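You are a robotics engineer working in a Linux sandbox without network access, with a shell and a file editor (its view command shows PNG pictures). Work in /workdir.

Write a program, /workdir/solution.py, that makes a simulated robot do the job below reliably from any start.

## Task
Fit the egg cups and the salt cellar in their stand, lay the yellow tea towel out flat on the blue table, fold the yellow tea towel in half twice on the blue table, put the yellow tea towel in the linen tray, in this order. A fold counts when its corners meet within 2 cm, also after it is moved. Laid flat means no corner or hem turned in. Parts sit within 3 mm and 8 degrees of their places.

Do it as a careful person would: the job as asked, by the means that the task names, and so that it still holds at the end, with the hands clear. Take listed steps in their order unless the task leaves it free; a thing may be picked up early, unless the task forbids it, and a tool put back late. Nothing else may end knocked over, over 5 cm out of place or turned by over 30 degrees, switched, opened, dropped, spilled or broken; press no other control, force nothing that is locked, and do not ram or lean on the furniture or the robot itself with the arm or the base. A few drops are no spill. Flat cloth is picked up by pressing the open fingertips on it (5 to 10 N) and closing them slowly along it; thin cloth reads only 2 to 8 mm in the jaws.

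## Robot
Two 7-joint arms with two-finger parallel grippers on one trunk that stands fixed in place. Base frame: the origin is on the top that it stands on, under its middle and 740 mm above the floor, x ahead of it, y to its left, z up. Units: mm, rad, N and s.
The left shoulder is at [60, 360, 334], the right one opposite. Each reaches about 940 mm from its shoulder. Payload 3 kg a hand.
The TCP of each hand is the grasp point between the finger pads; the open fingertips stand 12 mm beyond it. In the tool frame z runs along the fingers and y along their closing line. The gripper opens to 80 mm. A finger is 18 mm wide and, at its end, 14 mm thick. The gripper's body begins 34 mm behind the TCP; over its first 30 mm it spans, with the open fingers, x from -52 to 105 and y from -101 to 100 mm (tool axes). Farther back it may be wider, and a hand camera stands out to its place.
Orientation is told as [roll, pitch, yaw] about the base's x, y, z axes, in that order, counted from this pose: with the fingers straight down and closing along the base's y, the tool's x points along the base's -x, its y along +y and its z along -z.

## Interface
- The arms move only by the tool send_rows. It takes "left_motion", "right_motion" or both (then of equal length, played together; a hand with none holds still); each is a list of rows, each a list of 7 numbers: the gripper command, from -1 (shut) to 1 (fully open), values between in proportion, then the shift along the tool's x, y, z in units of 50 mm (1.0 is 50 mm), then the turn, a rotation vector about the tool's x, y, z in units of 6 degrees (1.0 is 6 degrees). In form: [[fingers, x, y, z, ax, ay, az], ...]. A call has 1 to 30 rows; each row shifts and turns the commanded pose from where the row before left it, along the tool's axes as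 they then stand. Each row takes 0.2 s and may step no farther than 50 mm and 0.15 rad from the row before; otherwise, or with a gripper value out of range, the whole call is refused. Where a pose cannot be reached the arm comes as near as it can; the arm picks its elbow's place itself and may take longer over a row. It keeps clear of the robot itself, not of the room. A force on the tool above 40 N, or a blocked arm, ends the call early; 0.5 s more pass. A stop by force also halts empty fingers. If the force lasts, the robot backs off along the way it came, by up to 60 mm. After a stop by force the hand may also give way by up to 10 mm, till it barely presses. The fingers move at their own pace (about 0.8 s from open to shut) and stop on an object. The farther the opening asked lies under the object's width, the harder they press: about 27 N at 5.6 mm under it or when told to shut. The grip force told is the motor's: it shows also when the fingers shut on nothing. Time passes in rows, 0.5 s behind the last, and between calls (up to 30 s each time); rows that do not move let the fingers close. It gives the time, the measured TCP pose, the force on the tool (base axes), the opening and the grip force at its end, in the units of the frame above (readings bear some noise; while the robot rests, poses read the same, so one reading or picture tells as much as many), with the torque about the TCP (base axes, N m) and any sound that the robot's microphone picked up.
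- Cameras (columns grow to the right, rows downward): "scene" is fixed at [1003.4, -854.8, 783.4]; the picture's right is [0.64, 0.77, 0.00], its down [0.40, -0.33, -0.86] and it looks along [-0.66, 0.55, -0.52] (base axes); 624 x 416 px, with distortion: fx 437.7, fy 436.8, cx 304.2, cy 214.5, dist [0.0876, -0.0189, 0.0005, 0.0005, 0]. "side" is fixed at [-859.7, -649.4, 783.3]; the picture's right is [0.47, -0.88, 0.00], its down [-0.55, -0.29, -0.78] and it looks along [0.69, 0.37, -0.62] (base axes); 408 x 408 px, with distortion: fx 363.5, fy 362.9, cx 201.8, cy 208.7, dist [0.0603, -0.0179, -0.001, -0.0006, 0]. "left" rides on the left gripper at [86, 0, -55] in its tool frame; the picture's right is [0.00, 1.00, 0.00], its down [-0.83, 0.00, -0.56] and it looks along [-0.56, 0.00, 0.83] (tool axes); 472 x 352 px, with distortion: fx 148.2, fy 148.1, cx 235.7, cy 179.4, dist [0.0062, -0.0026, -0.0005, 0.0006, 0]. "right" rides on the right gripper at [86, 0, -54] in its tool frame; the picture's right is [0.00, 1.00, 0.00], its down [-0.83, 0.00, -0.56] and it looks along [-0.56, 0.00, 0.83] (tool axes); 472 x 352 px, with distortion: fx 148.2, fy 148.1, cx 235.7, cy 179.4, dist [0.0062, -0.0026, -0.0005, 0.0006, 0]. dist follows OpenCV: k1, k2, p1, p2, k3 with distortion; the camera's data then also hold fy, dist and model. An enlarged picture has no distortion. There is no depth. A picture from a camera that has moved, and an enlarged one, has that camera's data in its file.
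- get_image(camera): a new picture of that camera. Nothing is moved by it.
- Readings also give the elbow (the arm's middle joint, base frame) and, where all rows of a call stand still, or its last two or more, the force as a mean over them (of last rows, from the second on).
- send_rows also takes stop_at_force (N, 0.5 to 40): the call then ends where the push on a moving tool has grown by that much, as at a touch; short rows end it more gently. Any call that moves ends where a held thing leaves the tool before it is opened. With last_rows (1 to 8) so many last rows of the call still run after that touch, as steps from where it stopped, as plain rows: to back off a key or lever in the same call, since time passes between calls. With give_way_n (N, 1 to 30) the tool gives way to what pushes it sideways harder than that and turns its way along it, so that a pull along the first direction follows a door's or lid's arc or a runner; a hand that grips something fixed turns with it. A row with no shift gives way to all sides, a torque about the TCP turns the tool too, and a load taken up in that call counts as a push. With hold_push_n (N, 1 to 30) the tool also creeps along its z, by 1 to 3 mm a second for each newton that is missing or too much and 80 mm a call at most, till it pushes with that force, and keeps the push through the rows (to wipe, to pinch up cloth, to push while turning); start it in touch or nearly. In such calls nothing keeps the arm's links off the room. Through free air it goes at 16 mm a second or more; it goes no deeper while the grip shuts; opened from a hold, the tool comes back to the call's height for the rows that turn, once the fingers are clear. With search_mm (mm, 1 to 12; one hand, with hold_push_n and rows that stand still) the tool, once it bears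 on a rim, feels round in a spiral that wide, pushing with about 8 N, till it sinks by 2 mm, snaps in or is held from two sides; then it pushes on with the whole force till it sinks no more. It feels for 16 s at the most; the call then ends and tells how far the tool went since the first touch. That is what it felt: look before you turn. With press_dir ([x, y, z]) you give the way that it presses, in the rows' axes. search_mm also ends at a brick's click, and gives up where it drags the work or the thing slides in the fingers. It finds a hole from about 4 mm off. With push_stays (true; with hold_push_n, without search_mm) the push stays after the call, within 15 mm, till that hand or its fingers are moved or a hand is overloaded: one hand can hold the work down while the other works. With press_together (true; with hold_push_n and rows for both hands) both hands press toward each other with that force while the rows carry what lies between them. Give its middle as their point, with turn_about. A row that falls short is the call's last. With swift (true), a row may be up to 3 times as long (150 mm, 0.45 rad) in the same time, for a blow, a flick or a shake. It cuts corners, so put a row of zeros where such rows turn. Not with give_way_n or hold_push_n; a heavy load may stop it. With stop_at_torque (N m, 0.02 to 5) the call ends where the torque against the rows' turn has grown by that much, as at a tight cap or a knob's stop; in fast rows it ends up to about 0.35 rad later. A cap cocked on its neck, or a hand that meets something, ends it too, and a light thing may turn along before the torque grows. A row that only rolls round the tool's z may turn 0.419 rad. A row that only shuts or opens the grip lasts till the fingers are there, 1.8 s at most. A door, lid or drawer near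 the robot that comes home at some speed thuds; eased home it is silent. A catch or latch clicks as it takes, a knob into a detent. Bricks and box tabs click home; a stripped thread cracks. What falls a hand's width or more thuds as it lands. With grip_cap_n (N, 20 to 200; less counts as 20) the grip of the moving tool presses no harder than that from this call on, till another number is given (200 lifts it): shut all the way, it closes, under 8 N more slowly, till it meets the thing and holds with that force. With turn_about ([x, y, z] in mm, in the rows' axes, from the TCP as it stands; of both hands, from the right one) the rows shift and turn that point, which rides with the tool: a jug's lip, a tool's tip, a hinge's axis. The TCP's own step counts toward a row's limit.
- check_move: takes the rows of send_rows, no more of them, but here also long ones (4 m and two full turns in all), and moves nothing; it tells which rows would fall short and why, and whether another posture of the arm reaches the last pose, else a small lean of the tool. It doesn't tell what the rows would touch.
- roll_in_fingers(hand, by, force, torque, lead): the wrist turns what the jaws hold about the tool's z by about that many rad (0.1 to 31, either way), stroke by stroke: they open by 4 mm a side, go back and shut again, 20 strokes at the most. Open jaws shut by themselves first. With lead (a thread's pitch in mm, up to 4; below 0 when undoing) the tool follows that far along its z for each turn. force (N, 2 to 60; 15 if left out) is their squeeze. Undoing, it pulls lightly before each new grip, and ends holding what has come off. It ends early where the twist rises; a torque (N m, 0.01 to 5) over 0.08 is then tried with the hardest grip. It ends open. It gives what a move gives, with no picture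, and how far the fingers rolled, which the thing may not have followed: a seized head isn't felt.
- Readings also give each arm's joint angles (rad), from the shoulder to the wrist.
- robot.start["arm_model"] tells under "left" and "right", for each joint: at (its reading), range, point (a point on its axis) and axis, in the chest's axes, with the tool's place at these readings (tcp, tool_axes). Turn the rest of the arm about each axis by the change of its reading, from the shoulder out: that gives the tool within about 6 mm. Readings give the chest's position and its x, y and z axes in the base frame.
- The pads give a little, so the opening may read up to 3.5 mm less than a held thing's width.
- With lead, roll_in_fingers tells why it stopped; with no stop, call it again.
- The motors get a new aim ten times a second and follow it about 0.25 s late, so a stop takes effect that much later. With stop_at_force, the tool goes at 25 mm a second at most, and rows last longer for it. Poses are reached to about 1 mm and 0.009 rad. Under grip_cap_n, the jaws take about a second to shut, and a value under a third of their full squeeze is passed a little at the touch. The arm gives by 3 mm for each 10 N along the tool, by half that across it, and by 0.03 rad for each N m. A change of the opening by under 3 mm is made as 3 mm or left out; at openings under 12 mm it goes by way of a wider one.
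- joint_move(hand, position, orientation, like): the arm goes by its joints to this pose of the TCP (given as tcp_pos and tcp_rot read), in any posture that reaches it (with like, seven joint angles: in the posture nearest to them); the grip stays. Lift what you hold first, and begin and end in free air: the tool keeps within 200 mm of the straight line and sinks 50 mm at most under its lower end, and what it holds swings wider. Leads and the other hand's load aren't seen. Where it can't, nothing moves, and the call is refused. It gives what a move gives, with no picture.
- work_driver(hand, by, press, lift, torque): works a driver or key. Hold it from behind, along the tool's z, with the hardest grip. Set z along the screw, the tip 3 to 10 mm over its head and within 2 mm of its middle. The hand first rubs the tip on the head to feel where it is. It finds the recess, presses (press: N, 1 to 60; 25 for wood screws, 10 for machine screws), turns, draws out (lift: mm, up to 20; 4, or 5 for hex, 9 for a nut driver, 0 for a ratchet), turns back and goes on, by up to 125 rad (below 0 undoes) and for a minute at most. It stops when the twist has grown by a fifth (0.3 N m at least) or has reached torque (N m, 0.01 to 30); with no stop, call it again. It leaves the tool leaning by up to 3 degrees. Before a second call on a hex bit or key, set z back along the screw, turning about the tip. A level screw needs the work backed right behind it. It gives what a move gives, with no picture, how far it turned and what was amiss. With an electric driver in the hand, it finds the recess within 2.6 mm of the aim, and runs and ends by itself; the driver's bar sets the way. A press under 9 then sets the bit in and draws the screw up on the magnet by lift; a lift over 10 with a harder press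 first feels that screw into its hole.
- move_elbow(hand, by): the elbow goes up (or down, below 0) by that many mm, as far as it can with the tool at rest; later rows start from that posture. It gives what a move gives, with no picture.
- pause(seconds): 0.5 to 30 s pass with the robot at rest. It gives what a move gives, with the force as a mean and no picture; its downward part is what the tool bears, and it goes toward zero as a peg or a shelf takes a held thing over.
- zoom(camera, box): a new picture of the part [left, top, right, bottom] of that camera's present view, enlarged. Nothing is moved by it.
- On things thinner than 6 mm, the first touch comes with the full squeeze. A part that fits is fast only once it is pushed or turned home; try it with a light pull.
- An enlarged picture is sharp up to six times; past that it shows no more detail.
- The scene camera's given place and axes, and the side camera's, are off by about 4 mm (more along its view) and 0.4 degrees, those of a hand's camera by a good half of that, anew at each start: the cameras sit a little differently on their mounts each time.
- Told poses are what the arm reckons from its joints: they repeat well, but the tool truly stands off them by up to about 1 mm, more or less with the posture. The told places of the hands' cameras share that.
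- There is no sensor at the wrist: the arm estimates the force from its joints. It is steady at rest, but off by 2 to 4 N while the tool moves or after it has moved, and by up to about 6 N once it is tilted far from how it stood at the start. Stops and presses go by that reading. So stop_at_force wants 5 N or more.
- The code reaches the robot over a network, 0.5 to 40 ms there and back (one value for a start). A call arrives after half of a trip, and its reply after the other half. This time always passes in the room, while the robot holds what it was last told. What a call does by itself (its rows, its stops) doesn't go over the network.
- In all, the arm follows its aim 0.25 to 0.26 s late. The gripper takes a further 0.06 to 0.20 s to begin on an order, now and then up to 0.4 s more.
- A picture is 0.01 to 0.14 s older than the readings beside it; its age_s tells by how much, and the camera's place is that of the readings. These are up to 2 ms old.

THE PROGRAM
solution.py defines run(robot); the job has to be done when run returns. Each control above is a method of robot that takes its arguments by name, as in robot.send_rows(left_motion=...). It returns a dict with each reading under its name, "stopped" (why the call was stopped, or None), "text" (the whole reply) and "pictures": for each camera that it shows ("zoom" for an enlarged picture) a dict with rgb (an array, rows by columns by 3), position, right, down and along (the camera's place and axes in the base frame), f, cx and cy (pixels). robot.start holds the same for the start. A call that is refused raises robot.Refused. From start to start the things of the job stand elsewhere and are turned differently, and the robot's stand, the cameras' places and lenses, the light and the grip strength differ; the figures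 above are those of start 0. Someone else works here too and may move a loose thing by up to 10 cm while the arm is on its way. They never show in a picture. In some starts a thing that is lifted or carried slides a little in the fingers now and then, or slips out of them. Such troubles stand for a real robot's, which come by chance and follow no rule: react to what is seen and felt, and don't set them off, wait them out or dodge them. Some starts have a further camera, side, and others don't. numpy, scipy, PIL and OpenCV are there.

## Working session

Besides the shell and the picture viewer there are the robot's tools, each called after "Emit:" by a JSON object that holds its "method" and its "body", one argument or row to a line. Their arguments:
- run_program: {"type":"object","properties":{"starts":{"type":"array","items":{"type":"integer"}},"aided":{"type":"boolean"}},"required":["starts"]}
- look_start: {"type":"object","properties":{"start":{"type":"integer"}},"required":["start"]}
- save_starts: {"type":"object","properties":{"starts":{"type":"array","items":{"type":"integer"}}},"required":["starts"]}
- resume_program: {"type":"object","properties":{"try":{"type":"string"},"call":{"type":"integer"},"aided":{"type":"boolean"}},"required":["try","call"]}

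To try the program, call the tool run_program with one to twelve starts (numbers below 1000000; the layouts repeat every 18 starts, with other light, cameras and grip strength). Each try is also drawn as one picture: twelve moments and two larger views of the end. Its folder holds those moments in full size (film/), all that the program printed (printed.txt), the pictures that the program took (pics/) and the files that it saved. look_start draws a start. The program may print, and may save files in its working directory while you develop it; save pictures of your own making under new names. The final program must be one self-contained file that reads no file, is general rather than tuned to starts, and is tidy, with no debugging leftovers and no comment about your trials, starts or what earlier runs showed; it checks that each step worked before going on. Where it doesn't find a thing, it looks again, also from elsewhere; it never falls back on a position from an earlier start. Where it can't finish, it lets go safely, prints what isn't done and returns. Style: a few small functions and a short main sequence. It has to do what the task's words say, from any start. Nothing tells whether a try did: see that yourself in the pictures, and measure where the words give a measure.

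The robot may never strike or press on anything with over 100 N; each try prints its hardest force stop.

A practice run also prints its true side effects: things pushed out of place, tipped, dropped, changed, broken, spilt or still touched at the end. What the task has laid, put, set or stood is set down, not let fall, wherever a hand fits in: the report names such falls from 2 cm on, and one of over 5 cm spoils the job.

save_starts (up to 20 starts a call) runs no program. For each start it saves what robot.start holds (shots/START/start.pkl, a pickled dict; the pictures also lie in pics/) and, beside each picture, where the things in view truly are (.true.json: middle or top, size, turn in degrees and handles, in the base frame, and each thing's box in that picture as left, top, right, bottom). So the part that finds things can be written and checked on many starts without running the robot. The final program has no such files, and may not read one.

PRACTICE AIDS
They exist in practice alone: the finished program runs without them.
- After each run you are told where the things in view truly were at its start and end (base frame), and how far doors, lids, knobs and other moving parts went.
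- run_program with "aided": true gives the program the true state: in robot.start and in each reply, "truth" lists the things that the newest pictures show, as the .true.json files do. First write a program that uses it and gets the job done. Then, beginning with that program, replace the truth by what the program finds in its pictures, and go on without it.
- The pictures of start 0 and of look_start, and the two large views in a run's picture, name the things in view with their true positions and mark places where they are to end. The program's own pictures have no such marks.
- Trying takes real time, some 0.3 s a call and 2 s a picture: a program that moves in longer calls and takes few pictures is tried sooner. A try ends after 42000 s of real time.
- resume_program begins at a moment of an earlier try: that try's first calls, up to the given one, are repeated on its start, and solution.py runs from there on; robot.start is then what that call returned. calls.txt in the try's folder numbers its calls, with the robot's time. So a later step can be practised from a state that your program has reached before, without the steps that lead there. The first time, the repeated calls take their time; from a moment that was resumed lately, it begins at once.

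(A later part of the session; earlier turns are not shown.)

View /workdir/dev/v.png

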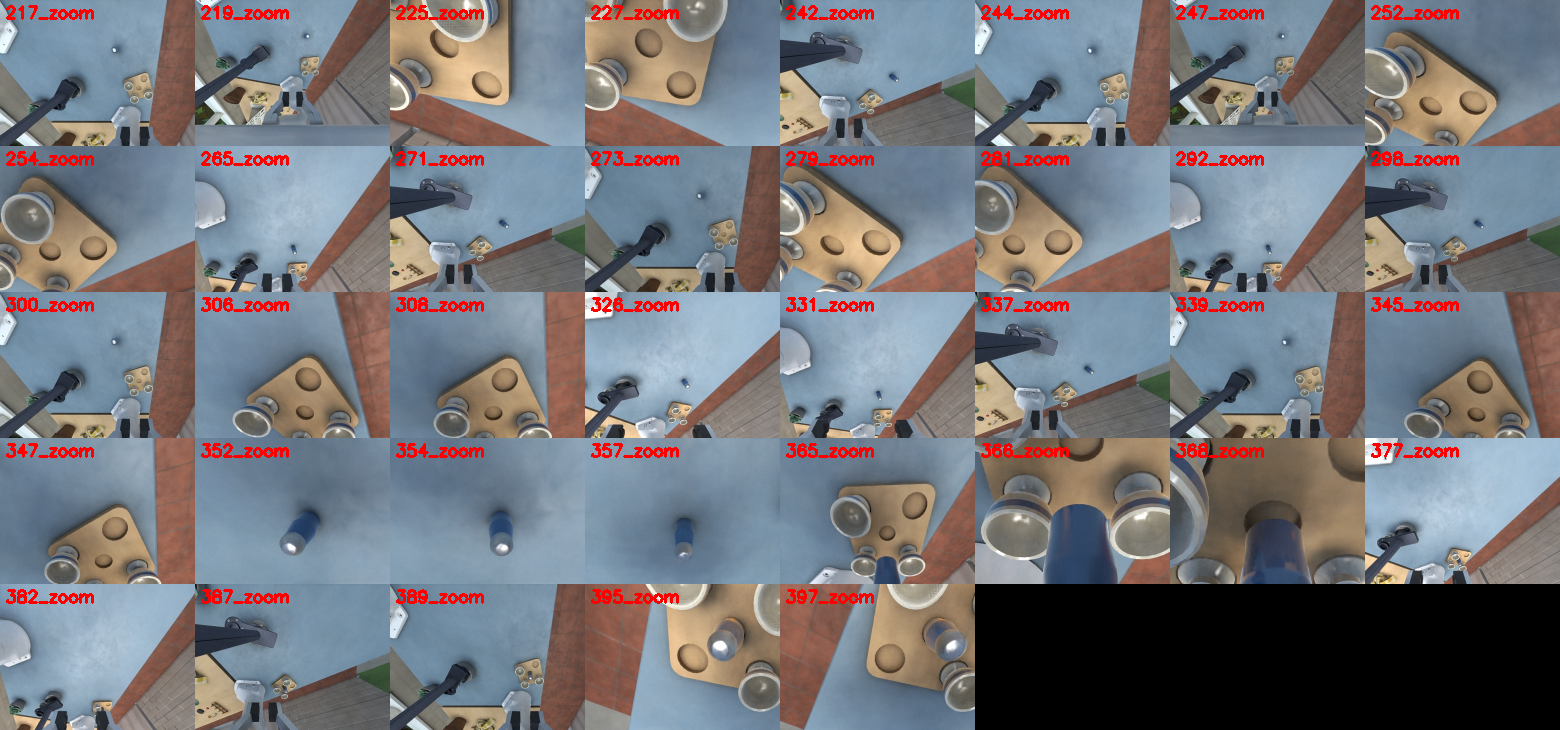

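```bash
cd /workdir/dev; wc -l parts/*.py; cat parts/f2_towel.py
```

```text
   241 parts/a_motion.py
    99 parts/b_arm.py
   130 parts/c_vision.py
   129 parts/d_table.py
   170 parts/e1_reach.py
   274 parts/e2_parts.py
   309 parts/e3_fit.py
    66 parts/f1_tray.py
   725 parts/f2_towel.py
    74 parts/g_main.py
  2217 total


# ---------------------------------------------------------------- seeing the towel

TOWEL = np.array([351.0, 511.0])
FRONT, NEAR_HEM = TABLE_HALF[0], 8.0
MIDDLE, FLAPS_MIDDLE, FAR_LEFT = 100.0, 90.0, 235.0
EDGE_BLUR = 4.5
RELAYS = 12
NEAR_CORNER, FAR_CORNER = {"left": 0, "right": 3}, {"left": 1, "right": 2}
FLAP_WAYS = {"left": (0.9, 0.45), "right": (0.9, -0.45)}


class Patch:
    """The points of the table's frame that the towel covers. Corners go: near left, far left, far right, near right."""

    def __init__(self, grid, mask, colour):
        self.points = grid[mask]
        self.area = mask.sum() * (grid[1, 0, 0] - grid[0, 0, 0]) ** 2
        if self.area < 1500:
            raise Trouble("the towel is not to be seen")
        rim = mask & ~ndimage.binary_erosion(mask)
        kernel = disc(int(36 / (grid[1, 0, 0] - grid[0, 0, 0]))).astype(np.float32)
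        cover = cv2.filter2D(mask.astype(np.float32), -1, kernel / kernel.sum(), borderType=cv2.BORDER_CONSTANT)
        self.edge, self.angles = grid[rim], 2 * np.pi * cover[rim]
        self.tips = np.array([self.farthest(way) for way in QUARTERS])
        self.turn = angle_of(across(self.tips[2:].sum(0) - self.tips[:2].sum(0)))
        self.corners = np.array([self.corner(tip, way) for tip, way in zip(self.tips, QUARTERS)])
        self.near, self.far = self.corners[[0, 3]].mean(0), self.corners[[1, 2]].mean(0)
        self.curls, self.sides = length(self.tips - self.corners), length(self.corners - np.roll(self.corners, 1, axis=0))
        slope = np.dot(np.dstack(np.gradient(ndimage.gaussian_filter(colour[..., 1], 1)))[mask], [1, 1j])
        self.weave = slope ** 4 / np.maximum(abs(slope), 1e-6) ** 2

    def farthest(self, way, sharpness=0.0, costs=0.0):
        """The point of the edge that lies farthest along a way, with a gain for being pointed, and less its cost."""
        return self.edge[np.argmax(self.edge @ unit(way) - sharpness * self.angles - costs)]

    def corner(self, tip, way):
        """Where the two edges beside a tip would meet."""
        local = turned(self.edge - tip, -self.turn) * way
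        beside = (local > -20) & (abs(local[:, ::-1] + 55) < 30)
        return tip + turned(way * (local * beside).sum(0) / np.maximum(beside.sum(0), 1), self.turn)

    def inward(self, tip):
        return unit(self.points[length(self.points - tip) < 50].mean(0) - tip)

    def brink(self, point, inward):
        """Where the line along which a way leads in through a point crosses the edge."""
        beside = self.edge[abs((self.edge - point) @ across(inward)) < 10] - point
        return point + inward * np.percentile((beside @ inward)[beside @ inward < 40], 50)

    def checks(self, point):
        """The way that the checks run round a point, as a complex number of four times that angle."""
        return np.exp(1j * np.angle(self.weave[length(self.points - point) < 42].sum()))

    def misfits(self, size):
        """How far the corners lie from those of such a rectangle, as much of it as is over the table."""
        corners = self.corners.copy()
        for far, near in ((1, 0), (2, 3)):
            side, over = corners[far] - corners[near], max(self.tips[far, 0], corners[far, 0]) > FRONT - 7
            corners[far] += unit(side) * max(0.0, size[0] - length(side)) * over
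        corners, ideal = corners - corners.mean(0), QUARTERS * size / 2
        turn = np.arctan2((across(ideal) * corners).sum(), (ideal * corners).sum())
        return length(turned(ideal, turn) - corners)

    def misfit(self, size):
        return self.misfits(size).max()

    def flaws(self):
        """How much is amiss at each corner of the towel, laid out."""
        return np.maximum(self.misfits(TOWEL), self.curls + 2)

    def is_gathered(self):
        return self.misfit(TOWEL) > 26 or self.sides[::2].mean() < TOWEL[1] - 22

    def is_flat(self):
        whole = (self.sides > np.tile(TOWEL[::-1], 2) - 12).all() and self.area > 0.95 * TOWEL.prod()
        return whole and self.flaws().max() < 9.5 and self.tips[:, 0].max() < FRONT - 4


def towel_in(views, table):
    grid = lattice((-160, -330), (FRONT - 1, 560), 2.0)
    colour, seen = top_view(views, lifted(table.at(grid), 3.0))
    free = seen & (inside(grid, *table.tray, TRAY_HALF + (18, 5)) < 0) & (inside(table.at(grid), *table.stand, STAND.half) < -8)
    yellow = (free & (colour[..., 1] > 0.6) & (colour[..., 2] > 0.25)).astype(np.uint8)
    cloth = (free & (colour[..., 1] > 0.25)).astype(np.uint8) & cv2.dilate(yellow, disc(14))
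    return Patch(grid, main_part(cv2.morphologyEx(cloth, cv2.MORPH_OPEN, disc(1)), yellow), colour)


def front_edge(view, table):
    """A point of the table's front edge, from where a view shows it bare; or None."""
    grid = lattice((FRONT - 26, -260), (FRONT + 26, 460), 1.0)[:, ::6]
    colour, seen = view.sample(lifted(table.at(grid)))
    grid, warmth = grid[:, seen.all(0)], colour[:, seen.all(0), 1]
    inner, outer = warmth[:6].mean(0), warmth[-6:].mean(0)
    bare = (inner < inner.min(initial=0.1) + 0.15) & (outer > inner + 0.35)
    if bare.sum() > 6:
        widths = np.clip((outer - warmth)[:, bare] / (outer - inner)[bare], 0, 1).sum(0)
        return np.median(grid[0, bare] + np.outer(widths - EDGE_BLUR, (1, 0)), axis=0)
    return None


def towel_on_table(rig, table, hands=HANDS):
    """The towel, as those hands see it from where they are."""
    views = []
    for h in hands:
        y = table.of(rig.aim[h])[1]
        field = [(x, y + SIDE[h] * dy) for x in (-110, 400) for dy in (-215 if len(hands) > 1 else -290, 150)]
        views.append(look(rig, h, lifted(table.at(field))))
        views[-1].position[:2] -= turned(rig.camera_error[h], rig.aim[h][3])
    points = [point for point in (front_edge(view, table) for view in views) if point is not None]
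    if len(points) == 2 and points[0][1] - points[1][1] > 300:
        table.set_front(*points)
    return towel_in(views, table)


def check_cameras(rig, table):
    """Finds how far off the hands' cameras see the towel under them, from two looks with a quarter turn between."""
    first = dict(rig.aim)
    windows = {h: lifted(lattice(p[:2] - 60, p[:2] + 60, 1.0), 3.0) for h, p in first.items()}

    def checks():
        return {h: look(rig, h, w[::20, ::20].reshape(-1, 3)).sample(w)[0][..., 1].copy() for h, w in windows.items()}

    before = checks()
    rig.go({h: [table.pose(h, table.of(p), p[2], p[3] - table.angle + np.pi / 2)] for h, p in first.items()})
    for h, after in checks().items():
        match = cv2.matchTemplate(after, before[h][14:-14, 14:-14], cv2.TM_CCOEFF_NORMED)
        weights = np.maximum(0, match - match.max() + 0.02)
        shift = turned(np.array(ndimage.center_of_mass(weights)) - 14, -first[h][3])
        if match.max() > 0.7:
            rig.camera_error[h] = -(shift + across(shift)) / 2
    rig.go({h: [p] for h, p in first.items()})


def survey(rig, table, hands=HANDS, middle=MIDDLE, spread=215.0):
    """Looks down on the towel from over its two ends."""
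    lift(rig, table, hands, 130)
    goals = {h: [table.pose(h, (190, middle + spread * SIDE[h]), 300, -SIDE[h] * np.pi / 2)] for h in hands}
    away = [h for h in hands if length((rig.aim[h] - goals[h][0])[:2]) > 450 or length(rig.aim[h][4:]) > 0.3]
    if 0 < len(away) < len(hands):
        rig.go({OTHER[away[0]]: goals[OTHER[away[0]]]})
    for h in away:
        hover(rig, table, h, table.of(goals[h][0]), 300, -SIDE[h] * np.pi / 2)
    rig.go(goals)
    straighten(rig, table, hands)
    return towel_on_table(rig, table, hands)


def survey_laid(rig, table):
    """Looks down on the towel; when it first lies spread out, the hands' cameras are checked on it."""
    patch = survey(rig, table)
    if patch.area < 0.8 * TOWEL.prod() or all(error.any() for error in rig.camera_error.values()):
        return patch
    check_cameras(rig, table)
    return towel_on_table(rig, table)


def towel_in_heap(rig, table):
    """The towel as the right hand sees it beside the table."""
    grid = lattice((-400, -1300), (420, -450), 3.0)
    colour, seen = look(rig, "right").sample(lifted(table.at(grid), 6.0))
    colour = colour - np.median(colour[seen], axis=0) * [0, 1, 1]
    yellow = (seen & (colour[..., 1] > 0.05) & (colour[..., 2] > 0.2)).astype(np.uint8)
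    yellow = cv2.morphologyEx(yellow, cv2.MORPH_OPEN, disc(1))
    return Patch(grid, main_part(cv2.morphologyEx(yellow, cv2.MORPH_CLOSE, disc(6)), yellow), colour)


# ---------------------------------------------------------------- handling the towel

def pinch(rig, table, spots, opening, layers=1, roll=0.0, sweep=0.0, wary=False, rise=39.0):
    """Presses the open fingertips on the cloth, closes them slowly and lifts it a little. Tells which hands missed.

    Each hand has a spot: its point, and the way along which it closes. With roll, the finger that this way
    points from is the lower one; with sweep, the other one does that much more of the closing. Fingers that have
    shut while rubbing on the table often hold feebly, and are shut anew just above it. Near its own foot an arm
    is stiff and chatters on cloth, so it presses less there.
    """
    poses, above, drift, depths = {}, {}, {}, {}
    for h, (point, way) in spots.items():
        yaw = wrap(angle_of(way) + np.pi / 2, rig.aim[h][3] - table.angle, np.pi)
        poses[h], above[h] = table.pose(h, point, 15, yaw), [table.pose(h, point, 100, yaw)]
        poses[h][2] = tip_drop(poses[h]) + 3.0 + 1.2 * layers
        poses[h][4:] += roll * way @ table.axes
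        drift[h] = lifted(sweep / 2 * way @ table.axes)
        depths[h] = np.interp(length(point - table.of(SHOULDER[h])), (250, 410, 440), (1.1, 1.7, 2.3))
        rig.opening[h] = opening
    rig.go(above)
    rig.raise_elbows(poses)
    if wary:
        rig.move({h: [p] for h, p in poses.items()}, stop_at_force=10.0)
    else:
        rig.come_down({h: shifted(p, dz=25) for h, p in poses.items()})
        rig.move({h: [p] for h, p in poses.items()}, step=6.0)
    for less in (0.0, 0.6, 1.2):
        widths = {h: [*np.linspace(rig.opening[h], min(rig.opening[h], 12), 7)[1:], 0, 0] for h in poses}
        stopped = rig.press({h: depth - less for h, depth in depths.items()}) or rig.jaws(widths, drift)
        if not stopped or max(map(rig.width, poses)) < 12:
            break
    rig.opening.update(dict.fromkeys(poses, 0.0))
    rig.rise(poses, 3)
    for _ in range(2):
        slack = [h for h in poses if rig.width(h) > 1.2 and not rig.holds(h, 12.0)]
        if slack:
            rig.jaws({h: [rig.width(h) + 4.5] for h in slack})
            rig.grip(slack, 0.0)
    rig.rise(poses, rise)
    return [h for h in poses if not rig.holds(h, 2.8)]


def on_bare_table(table, point):
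    """The nearest point at which the fingers are clear of the front edge and of the tray."""
    return np.minimum(point, (FRONT - 12, table.tray[0][1] - TRAY_HALF[1] - 48))


def out_of_reach(table, hand, points):
    """By how much points are too near to an arm or too far from it, or too near to the stand or the front edge."""
    from_foot, from_stand = [length(points - table.of(point)) for point in (SHOULDER[hand], table.stand[0])]
    return np.max([abs(from_foot - 470) - 280, 175 - from_stand, 10 * (points[:, 0] > FRONT - 8)], axis=0)


def pinch_tip(rig, table, hand, patch, tip, depth, wish):
    """Takes a pointed end of the towel by one of its two hems, with the hand's heading as near to a wish as may be."""
    inward, angle = patch.inward(tip), patch.angles[length(patch.edge - tip).argmin()]
    point = on_bare_table(table, tip + depth * inward)
    yaws = [angle_of(inward) + side * angle / 2 + back for side in (-1, 1) for back in (0, np.pi)]
    yaw = min(yaws, key=lambda y: strain(hand, table.pose(hand, point, 15, y)) + abs(wrap(y - wish)))
    way = across(heading(yaw)) * np.sign(across(heading(yaw)) @ inward)
    rig.opening[hand] = 50.0
    rig.go({hand: [table.pose(hand, point, 130, yaw)]})
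    return not pinch(rig, table, {hand: (point, way)}, 50.0, roll=0.025)


def take_tip(rig, table, hand, way, middle, patch=None, toward=None):
    """Takes the end of the towel that lies farthest along a way, a little deeper after each miss."""
    for depth in (24.0, 28.0, 33.0, 39.0):
        patch = patch or survey(rig, table, [hand], middle)
        tip = patch.farthest(way, 22.0, 3 * out_of_reach(table, hand, patch.edge))
        if pinch_tip(rig, table, hand, patch, tip, depth, -SIDE[hand] * np.pi / 2 if toward is None else angle_of(toward - tip)):
            return
        let_go(rig, table, [hand])
        patch = None
    raise Trouble("a corner of the towel cannot be picked up")


def hold(rig, table):
    """The middle, the span and the turn of the line between the hands."""
    left, right = table.of(rig.aim["left"]), table.of(rig.aim["right"])
    return (left + right) / 2, length(left - right), wrap(angle_of(left - right) - np.pi / 2)


def check_hold(rig, hands=HANDS):
    if not all(rig.holds(h) for h in hands):
        raise Trouble("the towel slipped out of the fingers")


def stretch(rig, table, most):
    """Draws the hands apart till the towel is taut. Tells their span."""
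    centre, span, turn = hold(rig, table)
    z = rig.aim["left"][2]
    rig.move({h: [p] for h, p in table.pair(centre, span + 10, z, turn).items()}, step=3.0)
    rig.move({h: [p] for h, p in table.pair(centre, most, z, turn).items()}, step=10.0, stop_at_force=6.0)
    check_hold(rig)
    return hold(rig, table)[1]


def lay(rig, table, span, profile, y=MIDDLE, step=32.0):
    """Takes the hands, side by side, through a list of x and z."""
    follow(rig, [table.pair(np.array([x, y]), span, z) for x, z in profile], step)
    check_hold(rig)


def let_go(rig, table, hands=HANDS, opening=40.0, away=(0.0, 0.0)):
    """Lowers the hands that hold the towel, opens them, draws them away and lifts them."""
    held = [h for h in hands if rig.holds(h) and rig.aim[h][2] > 46]
    if held:
        rig.go({h: [np.r_[p[:3], rig.aim[h][3], p[4:]]] for h in held
                for p in [table.pose(h, table.of(rig.aim[h]), 45, rig.aim[h][3] - table.angle)]}, step=30.0)
    rig.grip(hands, opening)
    if any(away):
        rig.shift(hands, *np.array(away) @ table.axes, 15, step=24.0)
    lift(rig, table, hands, 130)


# ---------------------------------------------------------------- laying the towel out

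def fetch_towel(rig, table):
    """Takes the towel from its heap, by the end that is nearest to the blue table, and draws it onto that."""
    hand = "right"
    foot = table.of(SHOULDER[hand])
    for attempt in range(6):
        spot = np.array([20.0 - 60 * (attempt % 3), -830.0])
        if not hover(rig, table, hand, spot, 330, angle_of(spot - foot)):
< truncated lines 306-448 >
...ne that misses tries again, farther in."""
    along = {h: unit(patch.tips[3 - k] - patch.tips[k]) for h, k in ends.items()}
    inward, hands = {h: across(along[h]) * (-1) ** k for h, k in ends.items()}, list(ends)
    for deeper in depths:
        points = {h: patch.tips[ends[h]] + along[h] * (beside + deeper) + inward[h] * (18 + deeper) for h in hands}
        spots = {h: (on_bare_table(table, points[h]), inward[h]) for h in hands}
        rig.go({h: [table.pose(h, spots[h][0], 130, angle_of(along[h]))] for h in hands})
        hands = pinch(rig, table, spots, 50.0 + deeper, roll=0.025)
        if not hands:
            return True
        let_go(rig, table, hands)
        patch = survey(rig, table, hands)
    let_go(rig, table)
    return False


def relay_by_diagonal(rig, table, patch, sound):
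    """Hangs the towel from the far corner on its sound side and from the opposite one, so that the others fall open."""
    other = OTHER[sound]
    if pinch_corners(rig, table, patch, {sound: FAR_CORNER[sound]}):
        rig.shift([sound], *np.array([-45.0, -55 * SIDE[sound]]) @ table.axes, 30)
        if pinch_corners(rig, table, patch, {other: NEAR_CORNER[other]}, depths=(9, 5, 12)):
            lay_flaps(rig, table, stretch_diagonal(rig, table, 470))
            lay_out_by_flap(rig, table, other)


def stroke(rig, table, patch, ends, within, draw_to=None):
    """Strokes shut fingers out to that far within corners. There they press down or, without a halt, draw those to an x."""
    paths = {}
    for h, k in ends.items():
        points = patch.corners[k] - np.outer((within + 46, within + 12, within), turned(unit(QUARTERS[k]), patch.turn))
        if draw_to is not None:
            way = max(patch.corners[k, 0] - draw_to, 12.0)
            points = np.vstack([points, points[-1] - np.outer((12, way, way + 12), (1, 0))]) + (4, 0)
        last = table.pose(h, points[-1], 15, -SIDE[h] * np.pi / 2)
        paths[h] = [np.r_[table.at(point), tip_drop(last) + z, last[3:]] for point, z in zip(points, (11, 9, 3.5, -0.8, -0.8, 7))]
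    rig.opening.update(dict.fromkeys(ends, 0.0))
    rig.go({h: [table.pose(h, table.of(path[0]), 100, -SIDE[h] * np.pi / 2)] for h, path in paths.items()})
    rig.come_down({h: path[0] for h, path in paths.items()})
    if not rig.move({h: path[1:] for h, path in paths.items()}, step=7.5) and draw_to is None:
        rig.press(dict.fromkeys(ends, 1.1))
    rig.rise(ends, 35)
    rig.opening.update(dict.fromkeys(ends, 40.0))
    lift(rig, table, ends, 130)


def smooth_out(rig, table):
    """Draws the towel in over the front edge, which opens its hem, and presses down curled corners. Tells how it lies."""
    patch = survey(rig, table)
    for _ in range(2):
        if patch.area > 0.55 * TOWEL.prod() and patch.tips[:, 0].max() > FRONT - 5 and patch.corners[::3, 0].max() > NEAR_HEM + 5:
            stroke(rig, table, patch, NEAR_CORNER, 30, NEAR_HEM)
            patch = survey_laid(rig, table)
    if patch.is_flat() or patch.flaws().max() > 21 or patch.curls.max() < 5:
        return patch
    for ends in (FAR_CORNER, NEAR_CORNER):
        curled = {h: k for h, k in ends.items() if patch.curls[k] > 5}
        if curled:
            stroke(rig, table, patch, curled, 6)
    return survey(rig, table)


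def flatten(rig, table, patch, way, from_scratch):
    """Lays the towel out flat, however it lies on the table. While it is not, it is turned over and laid out anew."""
    fresh, held, turns = None, True, 0
    if from_scratch or patch.area < 0.85 * TOWEL.prod() or patch.misfit(TOWEL) > 45:
        hold_corners(rig, table, patch, way)
        fresh = choose_flap(rig, table)
        lay_out_by_flap(rig, table, fresh)
    for _ in range(RELAYS):
        patch = smooth_out(rig, table)
        if patch.is_flat():
            return patch
        if patch.area < 0.7 * TOWEL.prod():
            break
        if turns > (0 if patch.is_gathered() else 2):
            sound = min(HANDS, key=lambda h: patch.curls[FAR_CORNER[h]] - 10 * (h == fresh))
            relay_by_diagonal(rig, table, patch, sound)
            fresh, turns = OTHER[sound], 0
        else:
            held, turns = pinch_corners(rig, table, patch, NEAR_CORNER if held else FAR_CORNER, 31), turns + 1
            if held:
                lay_out(rig, table)
    raise Trouble("the towel does not lie flat")


# ---------------------------------------------------------------- folding the towel and putting it away

ONCE_FOLDED, TWICE_FOLDED = np.array([257.0, 355.0]), np.array([256.0, 179.0])
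SLANT = 0.13
TRAY_BEHIND = np.array([3.0, 95.0, np.pi / 2])


def pinch_middle(rig, table, patch):
    """Takes the flat towel by the line that halves it, with the left hand near and the right one far."""
    way, hands = unit(patch.far - patch.near), HANDS
    ends = {"left": patch.brink(patch.near, way), "right": patch.brink(patch.far, -way)}
    follow(rig, [table.pair((patch.near + patch.far) / 2, TOWEL[0] - 28, 200, turn) for turn in (0.4, 0.8, 1.2, 1.57)])
    for inset in (14, 18, 22):
        hands = pinch(rig, table, {h: (ends[h] + SIDE[h] * inset * way, across(way)) for h in hands}, 58.0)
        if not hands:
            return
        let_go(rig, table, hands, 58.0)
    raise Trouble("the towel cannot be picked up by its middle")


def hang_over_edge(rig, pair, centre, turn, z, y):
    """Takes the towel, hanging, out beyond the front edge, and turns it to face that. pair gives the hands' poses."""
    rig.raise_elbows()
    out = np.array([FRONT + 55, y])
    follow(rig, [pair(centre + (out - centre) * k * k, z, turn * (1 - k)) for k in np.linspace(0, 1, 7)[1:]], 40.0)
    rig.raise_elbows()
    check_hold(rig)


def fold_once(rig, table, patch):
    """Lets the towel hang from its middle, and draws it in over the front edge till just one corner stands over."""
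    pinch_middle(rig, table, patch)
    (centre, span, turn), y = hold(rig, table), max(table.of(holes_of(table.stand, CUP))[:, 1].max() + 292, -10.0)

    def pair(xy, z, turn):
        return table.pair(xy, span + 2, z, turn)

    follow(rig, [pair(centre, z, turn) for z in (128, 300)])
    hang_over_edge(rig, pair, centre, turn, 300, y + 30)
    follow(rig, [pair((FRONT + 55, y + 30), 135, 0.0)] + [pair((143, y) + out * heading(SLANT), z, SLANT)
                                                          for out, z in ((215, 110), (72, 55), (20, 30), (0, 22))], 28.0)
    check_hold(rig)
    rig.grip(HANDS, 24.0)
    rig.shift(HANDS, *-36 * heading(SLANT + table.angle), 14, step=10.0)
    patch = survey(rig, table, middle=y + 10, spread=165.0)
    if patch.misfit(ONCE_FOLDED) > 10:
        raise Trouble("the first fold is not true")
    return patch


def edge_pose(table, x, y, z, opening):
    """A pose of the right hand from beyond the front edge, with the tip of its lower finger at that point."""
    xy = table.at((FRONT + x, y))
    p = pose(xy, z, wrist_yaw("right", xy, np.pi / 2 + table.angle), -0.74 * table.axes[0])
    return shifted(p, *axes_of(p) @ [0.0, opening / 2, -12.0])


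def grip_edge(rig, table, y):
    """Takes all the layers of the edge that stands over, by their faces. The lower finger comes up close to the table."""
    hand = "right"
    joints, costs = present_space(rig, table, hand).best_postures(edge_pose(table, 30, y, 90, 80)[None, None])
    if not np.isfinite(costs[0]) or not travel(rig, table, hand, joints[0]):
        raise Trouble("the right arm cannot get to the table's edge")
    rig.opening[hand] = 80.0
    rig.go({hand: [edge_pose(table, 64, y, 15, 80)]})
    for out in (0, 3, 6):
        rig.go({hand: [edge_pose(table, x + out, y, -36, 80) for x in (53, 11)]}, step=15.0)
        if not rig.move({hand: [edge_pose(table, x + out, y, z, 80) for x, z in ((11, -23), (7, -15), (6, 3), (0, 8))]}, step=6.0):
            rig.jaws({hand: [70, 60, 50, 40, 30, 20, 12]}, {hand: axes_of(rig.aim[hand])[:, 1] / 2})
            return rig.grip([hand], 0.0)
        rig.go({hand: [edge_pose(table, 53, y, -36, 80)]}, step=15.0)
    raise Trouble("the lower finger does not get past the table's edge")


def take_right_edge(rig, table, patch, layers, inset):
    """Takes the folded towel by its right edge. The left hand scoops up the corner at which the fold ties its layers."""
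    for deeper in (0, 4, -2, 8):
        rest(rig, table, "right")
        far, near = patch.corners[2:]
        along = unit(far - near)
        point = patch.brink(near + 22 * along, across(along)) + (9 + deeper) * across(along)
        rig.go({"left": [table.pose("left", point, 200, 0.0)]})
        if not pinch(rig, table, {"left": (point, across(along))}, 42.0, layers, roll=0.09, sweep=-1.0, rise=17.0):
            grip_edge(rig, table, far[1] + inset)
            break
        let_go(rig, table, ["left"], 24.0)
        patch = survey(rig, table, middle=patch.near[1], spread=165.0)
    check_hold(rig)
    return patch


def fold_again(rig, table, patch):
    """Carries the right edge of the doubled towel over onto its left one; the right hand turns over with it."""
    near_left, far_left, _, near_right = take_right_edge(rig, table, patch, 2, 16.0).corners
    first, turn = dict(rig.aim), angle_of(-across(near_left - near_right))
    grips = {h: turned(table.of(first[h]) - near_right, -turn) for h in HANDS}
    ends = {"left": lifted(near_left + turned(grips["left"] * [1, -1] + (0, 16), turn), 22.0),
            "right": lifted(near_left + (grips["right"][0] + 3) * unit(far_left - near_left) - 13 * across(heading(turn)), 25.0)}
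    shares = np.linspace(0, 1, 13)[1:]
    fullness = np.where(shares < 0.5, 1.4, 1.15)
    arch = 150 * (1 - abs(2 * shares - 1) ** fullness) ** (1 / fullness)
    paths = {}
    for h, lean in (("left", (0.0, 0.0)), ("right", (-0.65, 0.2))):
        last = pose(table.at(ends[h][:2]), ends[h][2], first[h][3], np.array(lean) @ table.axes)
        paths[h] = first[h] + shares[:, None] * (last - first[h])
        paths[h][:, 2] += arch * (0.92 if h == "left" else 1.0)
    paths["right"][:, 3] -= np.interp(shares, (0, 0.2, 0.7, 1), (0, 1.1, 1.7, 2.7))
    rig.go(paths, 24.0)
    check_hold(rig)
    rig.jaws({"left": [24.0], "right": [16.0]})
    away = np.r_[45 * table.axes[0], 15.0, 0.0, 0.25 * table.axes[0]]
    rig.go({"right": [rig.aim["right"] + away], "left": [shifted(rig.aim["left"], dz=30)]}, 14.0)
    rest(rig, table, "left")
    return twice_folded(rig, table)


def twice_folded(rig, table):
    patch = survey(rig, table)
    if patch.misfit(TWICE_FOLDED) > 13:
        raise Trouble("the second fold is not true")
    return patch


def draw_to_edge(rig, table, patch):
    """Sets the fingertips on the folded towel, by its fold, and draws it along till that stands over the front edge."""
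    hand, (far, near) = "right", patch.corners[2:]
    along = unit(far - near)
    low = table.pose(hand, near + 165 * along + 18 * across(along), 21, angle_of(across(along)))
    rig.opening[hand] = 44.0
    rig.go({hand: [shifted(low, dz=70)]})
    rig.go({hand: [low]}, step=18.0)
    rig.press({hand: 1.6})
    way = (FRONT + 48 - TWICE_FOLDED[0] - near[0]) * along @ table.axes
    rig.move({hand: [rig.aim[hand] + [*way, -0.3, -0.08, 0.0, 0.0]]}, step=5.0)
    rig.rise([hand], 40)


def load_tray(rig, table):
    """Brings the tray up behind the folded towel, lets that hang from its fold and draws it in over the rim."""
    slide_tray(rig, table, (135.0, 430.0, 0.1), (128.0, 425.0, 1.4), (45.0, 408.0, 1.4), (12.0, 260.0, 1.5), TRAY_BEHIND)
    take_right_edge(rig, table, twice_folded(rig, table), 3, 22.0)
    (centre, span, turn), (middle, angle) = hold(rig, table), table.tray
    aside = 114 - span / 2

    def pair(xy, z, turn):
        way = heading(np.pi / 2 + turn)
        twist, lean = [np.interp(z, (35, 90, 190), values) for values in ((0.0, 0.3, 0.75), (0.22, 0.25, 0.25))]
        return {"left": table.pose("left", xy + way * span / 2, z, turn - np.pi / 2, True, -0.2 * way),
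                "right": table.pose("right", xy - way * span / 2, z, turn - twist, True, lean * way + 0.2 * across(way))}

    follow(rig, [pair(centre + (-20, 70), 190, turn)], 30.0)
    hang_over_edge(rig, pair, centre + (-20, 70), turn, 190, middle[1] + aside)
    follow(rig, [pair((x, middle[1] + aside), z, 0.0) for x, z in ((FRONT + 55, 93), (FRONT - 10, 75), (270, 55), (190, 60))], 28.0)
    follow(rig, [pair(middle + turned((aside, inward), angle), z, angle - np.pi / 2)
                 for inward, z in ((-145, 75), (-80, 85), (10, 70), (49, 48), (62, 34))], 20.0)
    check_hold(rig)
    rig.jaws({"left": [30.0], "right": [56.0]})
    rig.rise(HANDS, 36)
    rig.shift(HANDS, *70 * table.axes[0], 80)


def towel_in_tray(view, table):
    """The towel in and round the tray, in the tray's frame. It is told from the wood by being less red."""
    grid = lattice(-TRAY_HALF - 60, TRAY_HALF + 60, 1.5)
    colour, seen = top_view([view], lifted(table.at(table.tray[0] + turned(grid, table.tray[1])), TRAY_FLOOR + 4))
    red, warm, depth = colour[..., 1] - colour[..., 2], seen & (colour[..., 1] > 0.25), inside(grid, 0, 0, TRAY_HALF)
    yellow = cv2.morphologyEx((warm & (colour[..., 1] > 0.6) & (colour[..., 2] > 0.5)).astype(np.uint8), cv2.MORPH_OPEN, disc(3))
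    wood = warm & (depth > 0) & (cv2.dilate(yellow, disc(12)) == 0)
    limit = 0.6 * np.median(red[yellow > 0]) + 0.4 * np.median(red[wood]) if yellow.any() else -np.inf
    cloth = (red < limit) & (warm | seen & (depth > 8)) | yellow
    return Patch(grid, main_part(cv2.morphologyEx(cloth, cv2.MORPH_OPEN, disc(2)), yellow), colour)


def check_tray(rig, table):
    rest(rig, table, "right")
    patch = towel_in_tray(see_tray(rig, table), table)
    if (abs(patch.points) > TRAY_HALF + 12).any():
        raise Trouble("the towel does not lie within the tray")
    return patch


def check_folds(patch):
    """A layer that has slid shows as a step at a corner of the open side, or as too wide a towel."""
    if patch.misfit(TWICE_FOLDED) > 9 or patch.curls[2:].max() > 8.5 or patch.sides[::2].max() > 186:
        raise Trouble("the folds have not held")


def empty_tray(rig, table):
    """Draws the towel out of the tray, if it is there, and leaves it on the table."""
    for _ in range(3):
        rest(rig, table, "right")
        view = see_tray(rig, table)
        try:
            points = towel_in_tray(view, table).points
        except Trouble:
            return
        points = points[(abs(points) < TRAY_HALF - 35).all(1)]
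        if len(points) < 100:
            return
        point = table.tray[0] + turned(nearest(points, points.mean(0)), table.tray[1])
        rig.go({"left": [table.pose("left", point, 170, -np.pi / 2)]})
        if not pinch(rig, table, {"left": (point, np.array([1.0, 0.0]))}, 50.0, layers=6, wary=True):
            rig.go({"left": [table.pose("left", xy, z, -np.pi / 2, True) for xy, z in ((point, 480), ((290, -60), 480), ((290, -60), 130))]})
        let_go(rig, table, ["left"])
```

```bash
cd /workdir/dev; sed -n 296,452p parts/f2_towel.py; cat parts/g_main.py
```

```text
        from_middle = heap.edge - heap.points.mean(0)
        awkward = np.maximum(0, abs(length(heap.edge - foot) - 450) - 220)
        tip = heap.edge[np.argmax(length(from_middle) + 0.6 * from_middle @ unit((1.0, 1.0)) - 3 * awkward)]
        inward = heap.inward(tip)
        point = tip + (24 + 8 * attempt) * inward
        radial = angle_of(point - foot)
        yaw = radial + np.clip(wrap(angle_of(inward) - radial, 0, np.pi), -0.6, 0.6)
        rig.go({hand: [table.pose(hand, point, 170, yaw)]})
        if not pinch(rig, table, {hand: (point, across(heading(yaw)))}, 56.0, layers=2, wary=True) and carry_over(rig, table):
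            return let_go(rig, table, [hand], 80.0, (-45.0, 0.0))
        rig.grip([hand], 56.0)
        lift(rig, table, [hand], 200)
    raise Trouble("the towel cannot be picked up")


def carry_over(rig, table):
    """Lifts the towel clear of everything, and draws it over the front edge. Tells whether it came off its heap."""
    hand = "right"
    out, radius = heading(bearing(hand, rig.aim[hand])), length(rig.aim[hand][:2] - SHOULDER[hand][:2])
    lift(rig, table, [hand], 200)
    rig.go({hand: [pose(SHOULDER[hand][:2] + out * r, z, rig.aim[hand][3], out * lean)
                   for r, z, lean in ((max(340, radius - 60), 480, 0.1), (400, 740, 0.5))]})
    if not rig.holds(hand):
        return False
    rig.raise_elbows([hand])
    swing(rig, hand, table.pose(hand, (FRONT + 45, -70), 700, 1.2, True), 440, 750)
    rig.go({hand: [table.pose(hand, xy, z, 1.2, z > 100) for xy, z in
                   (((FRONT + 55, 120), 450), ((FRONT + 50, 150), 330), ((60, 50), 390), ((25, 40), 130))]}, step=42.0)
    check_hold(rig, [hand])
    return True


def stretch_diagonal(rig, table, slack_span):
    """Lifts the towel by the two ends that the hands hold, and tells how far apart these are."""
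    lift(rig, table, HANDS, 120)
    follow(rig, [table.pair(np.array([190.0, MIDDLE]), slack_span, 370)])
    rig.raise_elbows()
    return stretch(rig, table, 580)


def lay_flaps(rig, table, span):
    """Lays the towel down as it hangs between two ends, drawing it in over the front edge to spread its flaps."""
    lay(rig, table, span - 12, [(FRONT + 45, 370), (FRONT + 45, 175), (FRONT - 15, 150), (120, 75), (65, 60)], FLAPS_MIDDLE)
    rig.raise_elbows()


def find_tail(rig, table):
    """The end of the towel that trails from the left hand, or None if it hangs too short for the right one."""
    with contextlib.suppress(Trouble):
        tail = survey(rig, table, ["right"], FAR_LEFT)
        if tail.points[:, 1].min() < 215:
            return tail
    return None


def hold_corners(rig, table, patch, way):
    """Gets opposite corners into the hands and lays the towel down from them. Hanging, its lowest point is a corner."""
    for attempt in range(5):
        if patch.farthest(way, 22.0)[1] < -20:
            rest(rig, table, "right")
        else:
            rig.go({"right": [table.pose("right", (230, -260), 330, np.pi / 2, True)]})
        take_tip(rig, table, "left", way, 0.0, patch)
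        lift(rig, table, ["left"], 150)
        rig.go({"left": [table.pose("left", xy, z, -1.0, True) for xy, z in (((200, 60), 480), ((230, -40), 670))]})
        rig.raise_elbows(["left"])
        rig.go({"left": [table.pose("left", xy, z, -1.0, True) for xy, z in (((235, -50), 610), ((130, 350), 340))]}, 40.0)
        check_hold(rig, ["left"])
        tail = find_tail(rig, table)
        if tail is None:
            rest(rig, table, "right")
            rig.go({"left": [table.pose("left", xy, z, -1.0, True) for xy, z in (((200, -40), 340), ((200, 230), 110))]}, 40.0)
            let_go(rig, table, ["left"])
            patch, way = survey(rig, table), (0.25, -1.0)
            continue
        take_tip(rig, table, "right", (0.25, -1.0), FAR_LEFT, tail)
        span = stretch_diagonal(rig, table, 320)
        lay_flaps(rig, table, span)
        if span > 550:
            return
        let_go(rig, table)
        patch, way = survey(rig, table), (1.0, 0.3 - 0.6 * (attempt % 2))
    raise Trouble("two corners of the towel cannot be got")


def upper_flap(patch):
    """The side of the upper of the two flaps: its checks run on where the two overlap, and it is seldom much shorter."""
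    tips = {h: patch.farthest(FLAP_WAYS[h], 22.0) for h in HANDS}
    overlap = patch.checks((tips["left"] + tips["right"]) / 2 - [130, 0])
    lengths = {h: patch.points[SIDE[h] * (patch.points[:, 1] - FLAPS_MIDDLE) > 70, 0].max(initial=0) for h in HANDS}
    return min(HANDS, key=lambda h: abs(patch.checks(tips[h] - [48, -14 * SIDE[h]]) - overlap) - lengths[h] / 78)


def choose_flap(rig, table):
    """The hand that is to take its flap. If the arms hide the flaps, the right hand lets go to look at them."""
    field = lifted(table.at(lattice((130, FLAPS_MIDDLE - 110), (330, FLAPS_MIDDLE + 111), 10.0)))
    views = fixed_views(rig, square(table.at((220, MIDDLE)), 230, 0))
    if top_view(views, field)[1].mean() > 0.9:
        return upper_flap(towel_in(views, table))
    let_go(rig, table, ["right"])
    if upper_flap(survey(rig, table, ["right"], FAR_LEFT)) == "right":
        return "right"
    take_tip(rig, table, "right", (-0.2, -1.0), MIDDLE, toward=table.of(rig.aim["left"]))
    return "left"


def lay_out_by_flap(rig, table, hand):
    """One hand gives up its end of the diagonal for the flap on its side. The two then hold a long edge."""
    let_go(rig, table, [hand])
    take_tip(rig, table, hand, FLAP_WAYS[hand], MIDDLE, toward=table.of(rig.aim[OTHER[hand]]))
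    check_hold(rig)
    lay_out(rig, table)


def trailing_area(rig, table, hand):
    """How much of the towel a hand sees lying on the table, well behind it."""
    with contextlib.suppress(Trouble):
        patch = towel_in([look(rig, hand)], table)
        return patch.area * (patch.points[:, 0] < table.of(rig.aim[hand])[0] - 85).mean()
    return 0.0


def lay_out(rig, table):
    """Lets the towel hang from the long hem between the hands, and draws it out till that is over the front edge."""
    lift(rig, table, HANDS, 90)
    for z in (230, 390)[int(hold(rig, table)[0][0] > 190):]:
        follow(rig, [table.pair(np.array([200.0, MIDDLE]), min(hold(rig, table)[1], 430), z)])
        straighten(rig, table)
    span = stretch(rig, table, 496) - 14
    if span < 375:
        raise Trouble("the hands do not hold the long edge of the towel")
    lay(rig, table, span, [(0, 390), (-20, 355), (30, 318), (245, 142)])
    if min(trailing_area(rig, table, h) for h in HANDS) < 2500:
        raise Trouble("the towel hangs twisted")
    lay(rig, table, span, [(330, 72), (FRONT + 25, 32)])
    rig.grip(HANDS, 30.0)
    rig.rise(HANDS, 30)


def pinch_corners(rig, table, patch, ends, beside=14, depths=(0, 5, 12)):
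    """Takes the long hem that far beside a corner with each of these hands. One that misses tries again, farther in."""
    along = {h: unit(patch.tips[3 - k] - patch.tips[k]) for h, k in ends.items()}
    inward, hands = {h: across(along[h]) * (-1) ** k for h, k in ends.items()}, list(ends)
    for deeper in depths:
        points = {h: patch.tips[ends[h]] + along[h] * (beside + deeper) + inward[h] * (18 + deeper) for h in hands}
        spots = {h: (on_bare_table(table, points[h]), inward[h]) for h in hands}
        rig.go({h: [table.pose(h, spots[h][0], 130, angle_of(along[h]))] for h in hands})
        hands = pinch(rig, table, spots, 50.0 + deeper, roll=0.025)
        if not hands:
            return True
        let_go(rig, table, hands)
        patch = survey(rig, table, hands)
    let_go(rig, table)
    return False


def relay_by_diagonal(rig, table, patch, sound):


# ---------------------------------------------------------------- the job

ROUNDS = 10


def find_towel(rig, table, attempt):
    """The towel on the blue table, fetched there if need be, and the way in which to look for a corner of it."""
    try:
        patch = survey(rig, table)
        if patch.area > 12000:
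            folded = min(patch.misfit(TWICE_FOLDED), patch.misfit(ONCE_FOLDED)) < 30
            return patch, (1.0, 1.0) if folded else heading(2.4 * attempt - 1.6)
    except Trouble:
        pass
    rest(rig, table, "left")
    fetch_towel(rig, table)
    return survey(rig, table), (1.0, 0.25)


def drop_towel(rig, table):
    """Puts down what the hands hold of the towel, in the middle of the table, and lifts them."""
    held = [h for h in HANDS if rig.holds(h)]
    for h in set(HANDS) - set(held):
        with contextlib.suppress(Trouble):
            rig.grip([h], 40.0)
            rig.rise([h], max(0.0, 160 - rig.aim[h][2]), 24.0)
            if held:
                rest(rig, table, h)
    if held:
        with contextlib.suppress(Trouble):
            lift(rig, table, held, 300)
            for x, z in ((200.0, 330), (90.0, 120)):
                pair = table.pair(np.array([x, MIDDLE]), min(hold(rig, table)[1], 300) if len(held) > 1 else 0, z)
                rig.go({h: [pair[h]] for h in held}, 36.0)
        with contextlib.suppress(Trouble):
            let_go(rig, table, held)
        rig.grip(held, 40.0)


def put_towel_away(rig, table):
    """Lays the towel out, folds it twice and puts it in the tray; if anything goes wrong, it begins again."""
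    for attempt in range(ROUNDS):
        try:
            if attempt:
                empty_tray(rig, table)
            slide_tray(rig, table, TRAY_ASIDE)
            patch = flatten(rig, table, *find_towel(rig, table, attempt), from_scratch=attempt % 2 == 0)
            patch = fold_again(rig, table, fold_once(rig, table, patch))
            draw_to_edge(rig, table, patch)
            load_tray(rig, table)
            return check_folds(check_tray(rig, table))
        except (Trouble, ValueError, IndexError) as trouble:
            print("Beginning again with the towel, because", trouble)
            drop_towel(rig, table)
    raise Trouble("the towel is not folded and in the tray")


def run(robot):
    rig = Rig(robot)
    table = find_table(rig)
    try:
        fill_stand(rig, table)
        see_tray(rig, table)
        home = np.r_[table.tray]
        try:
            put_towel_away(rig, table)
        finally:
            slide_tray(rig, table, (160.0, 280.0, home[2]), home)
        check_tray(rig, table)
    except Trouble as trouble:
        print("The job is not done:", trouble)
        drop_towel(rig, table)
```

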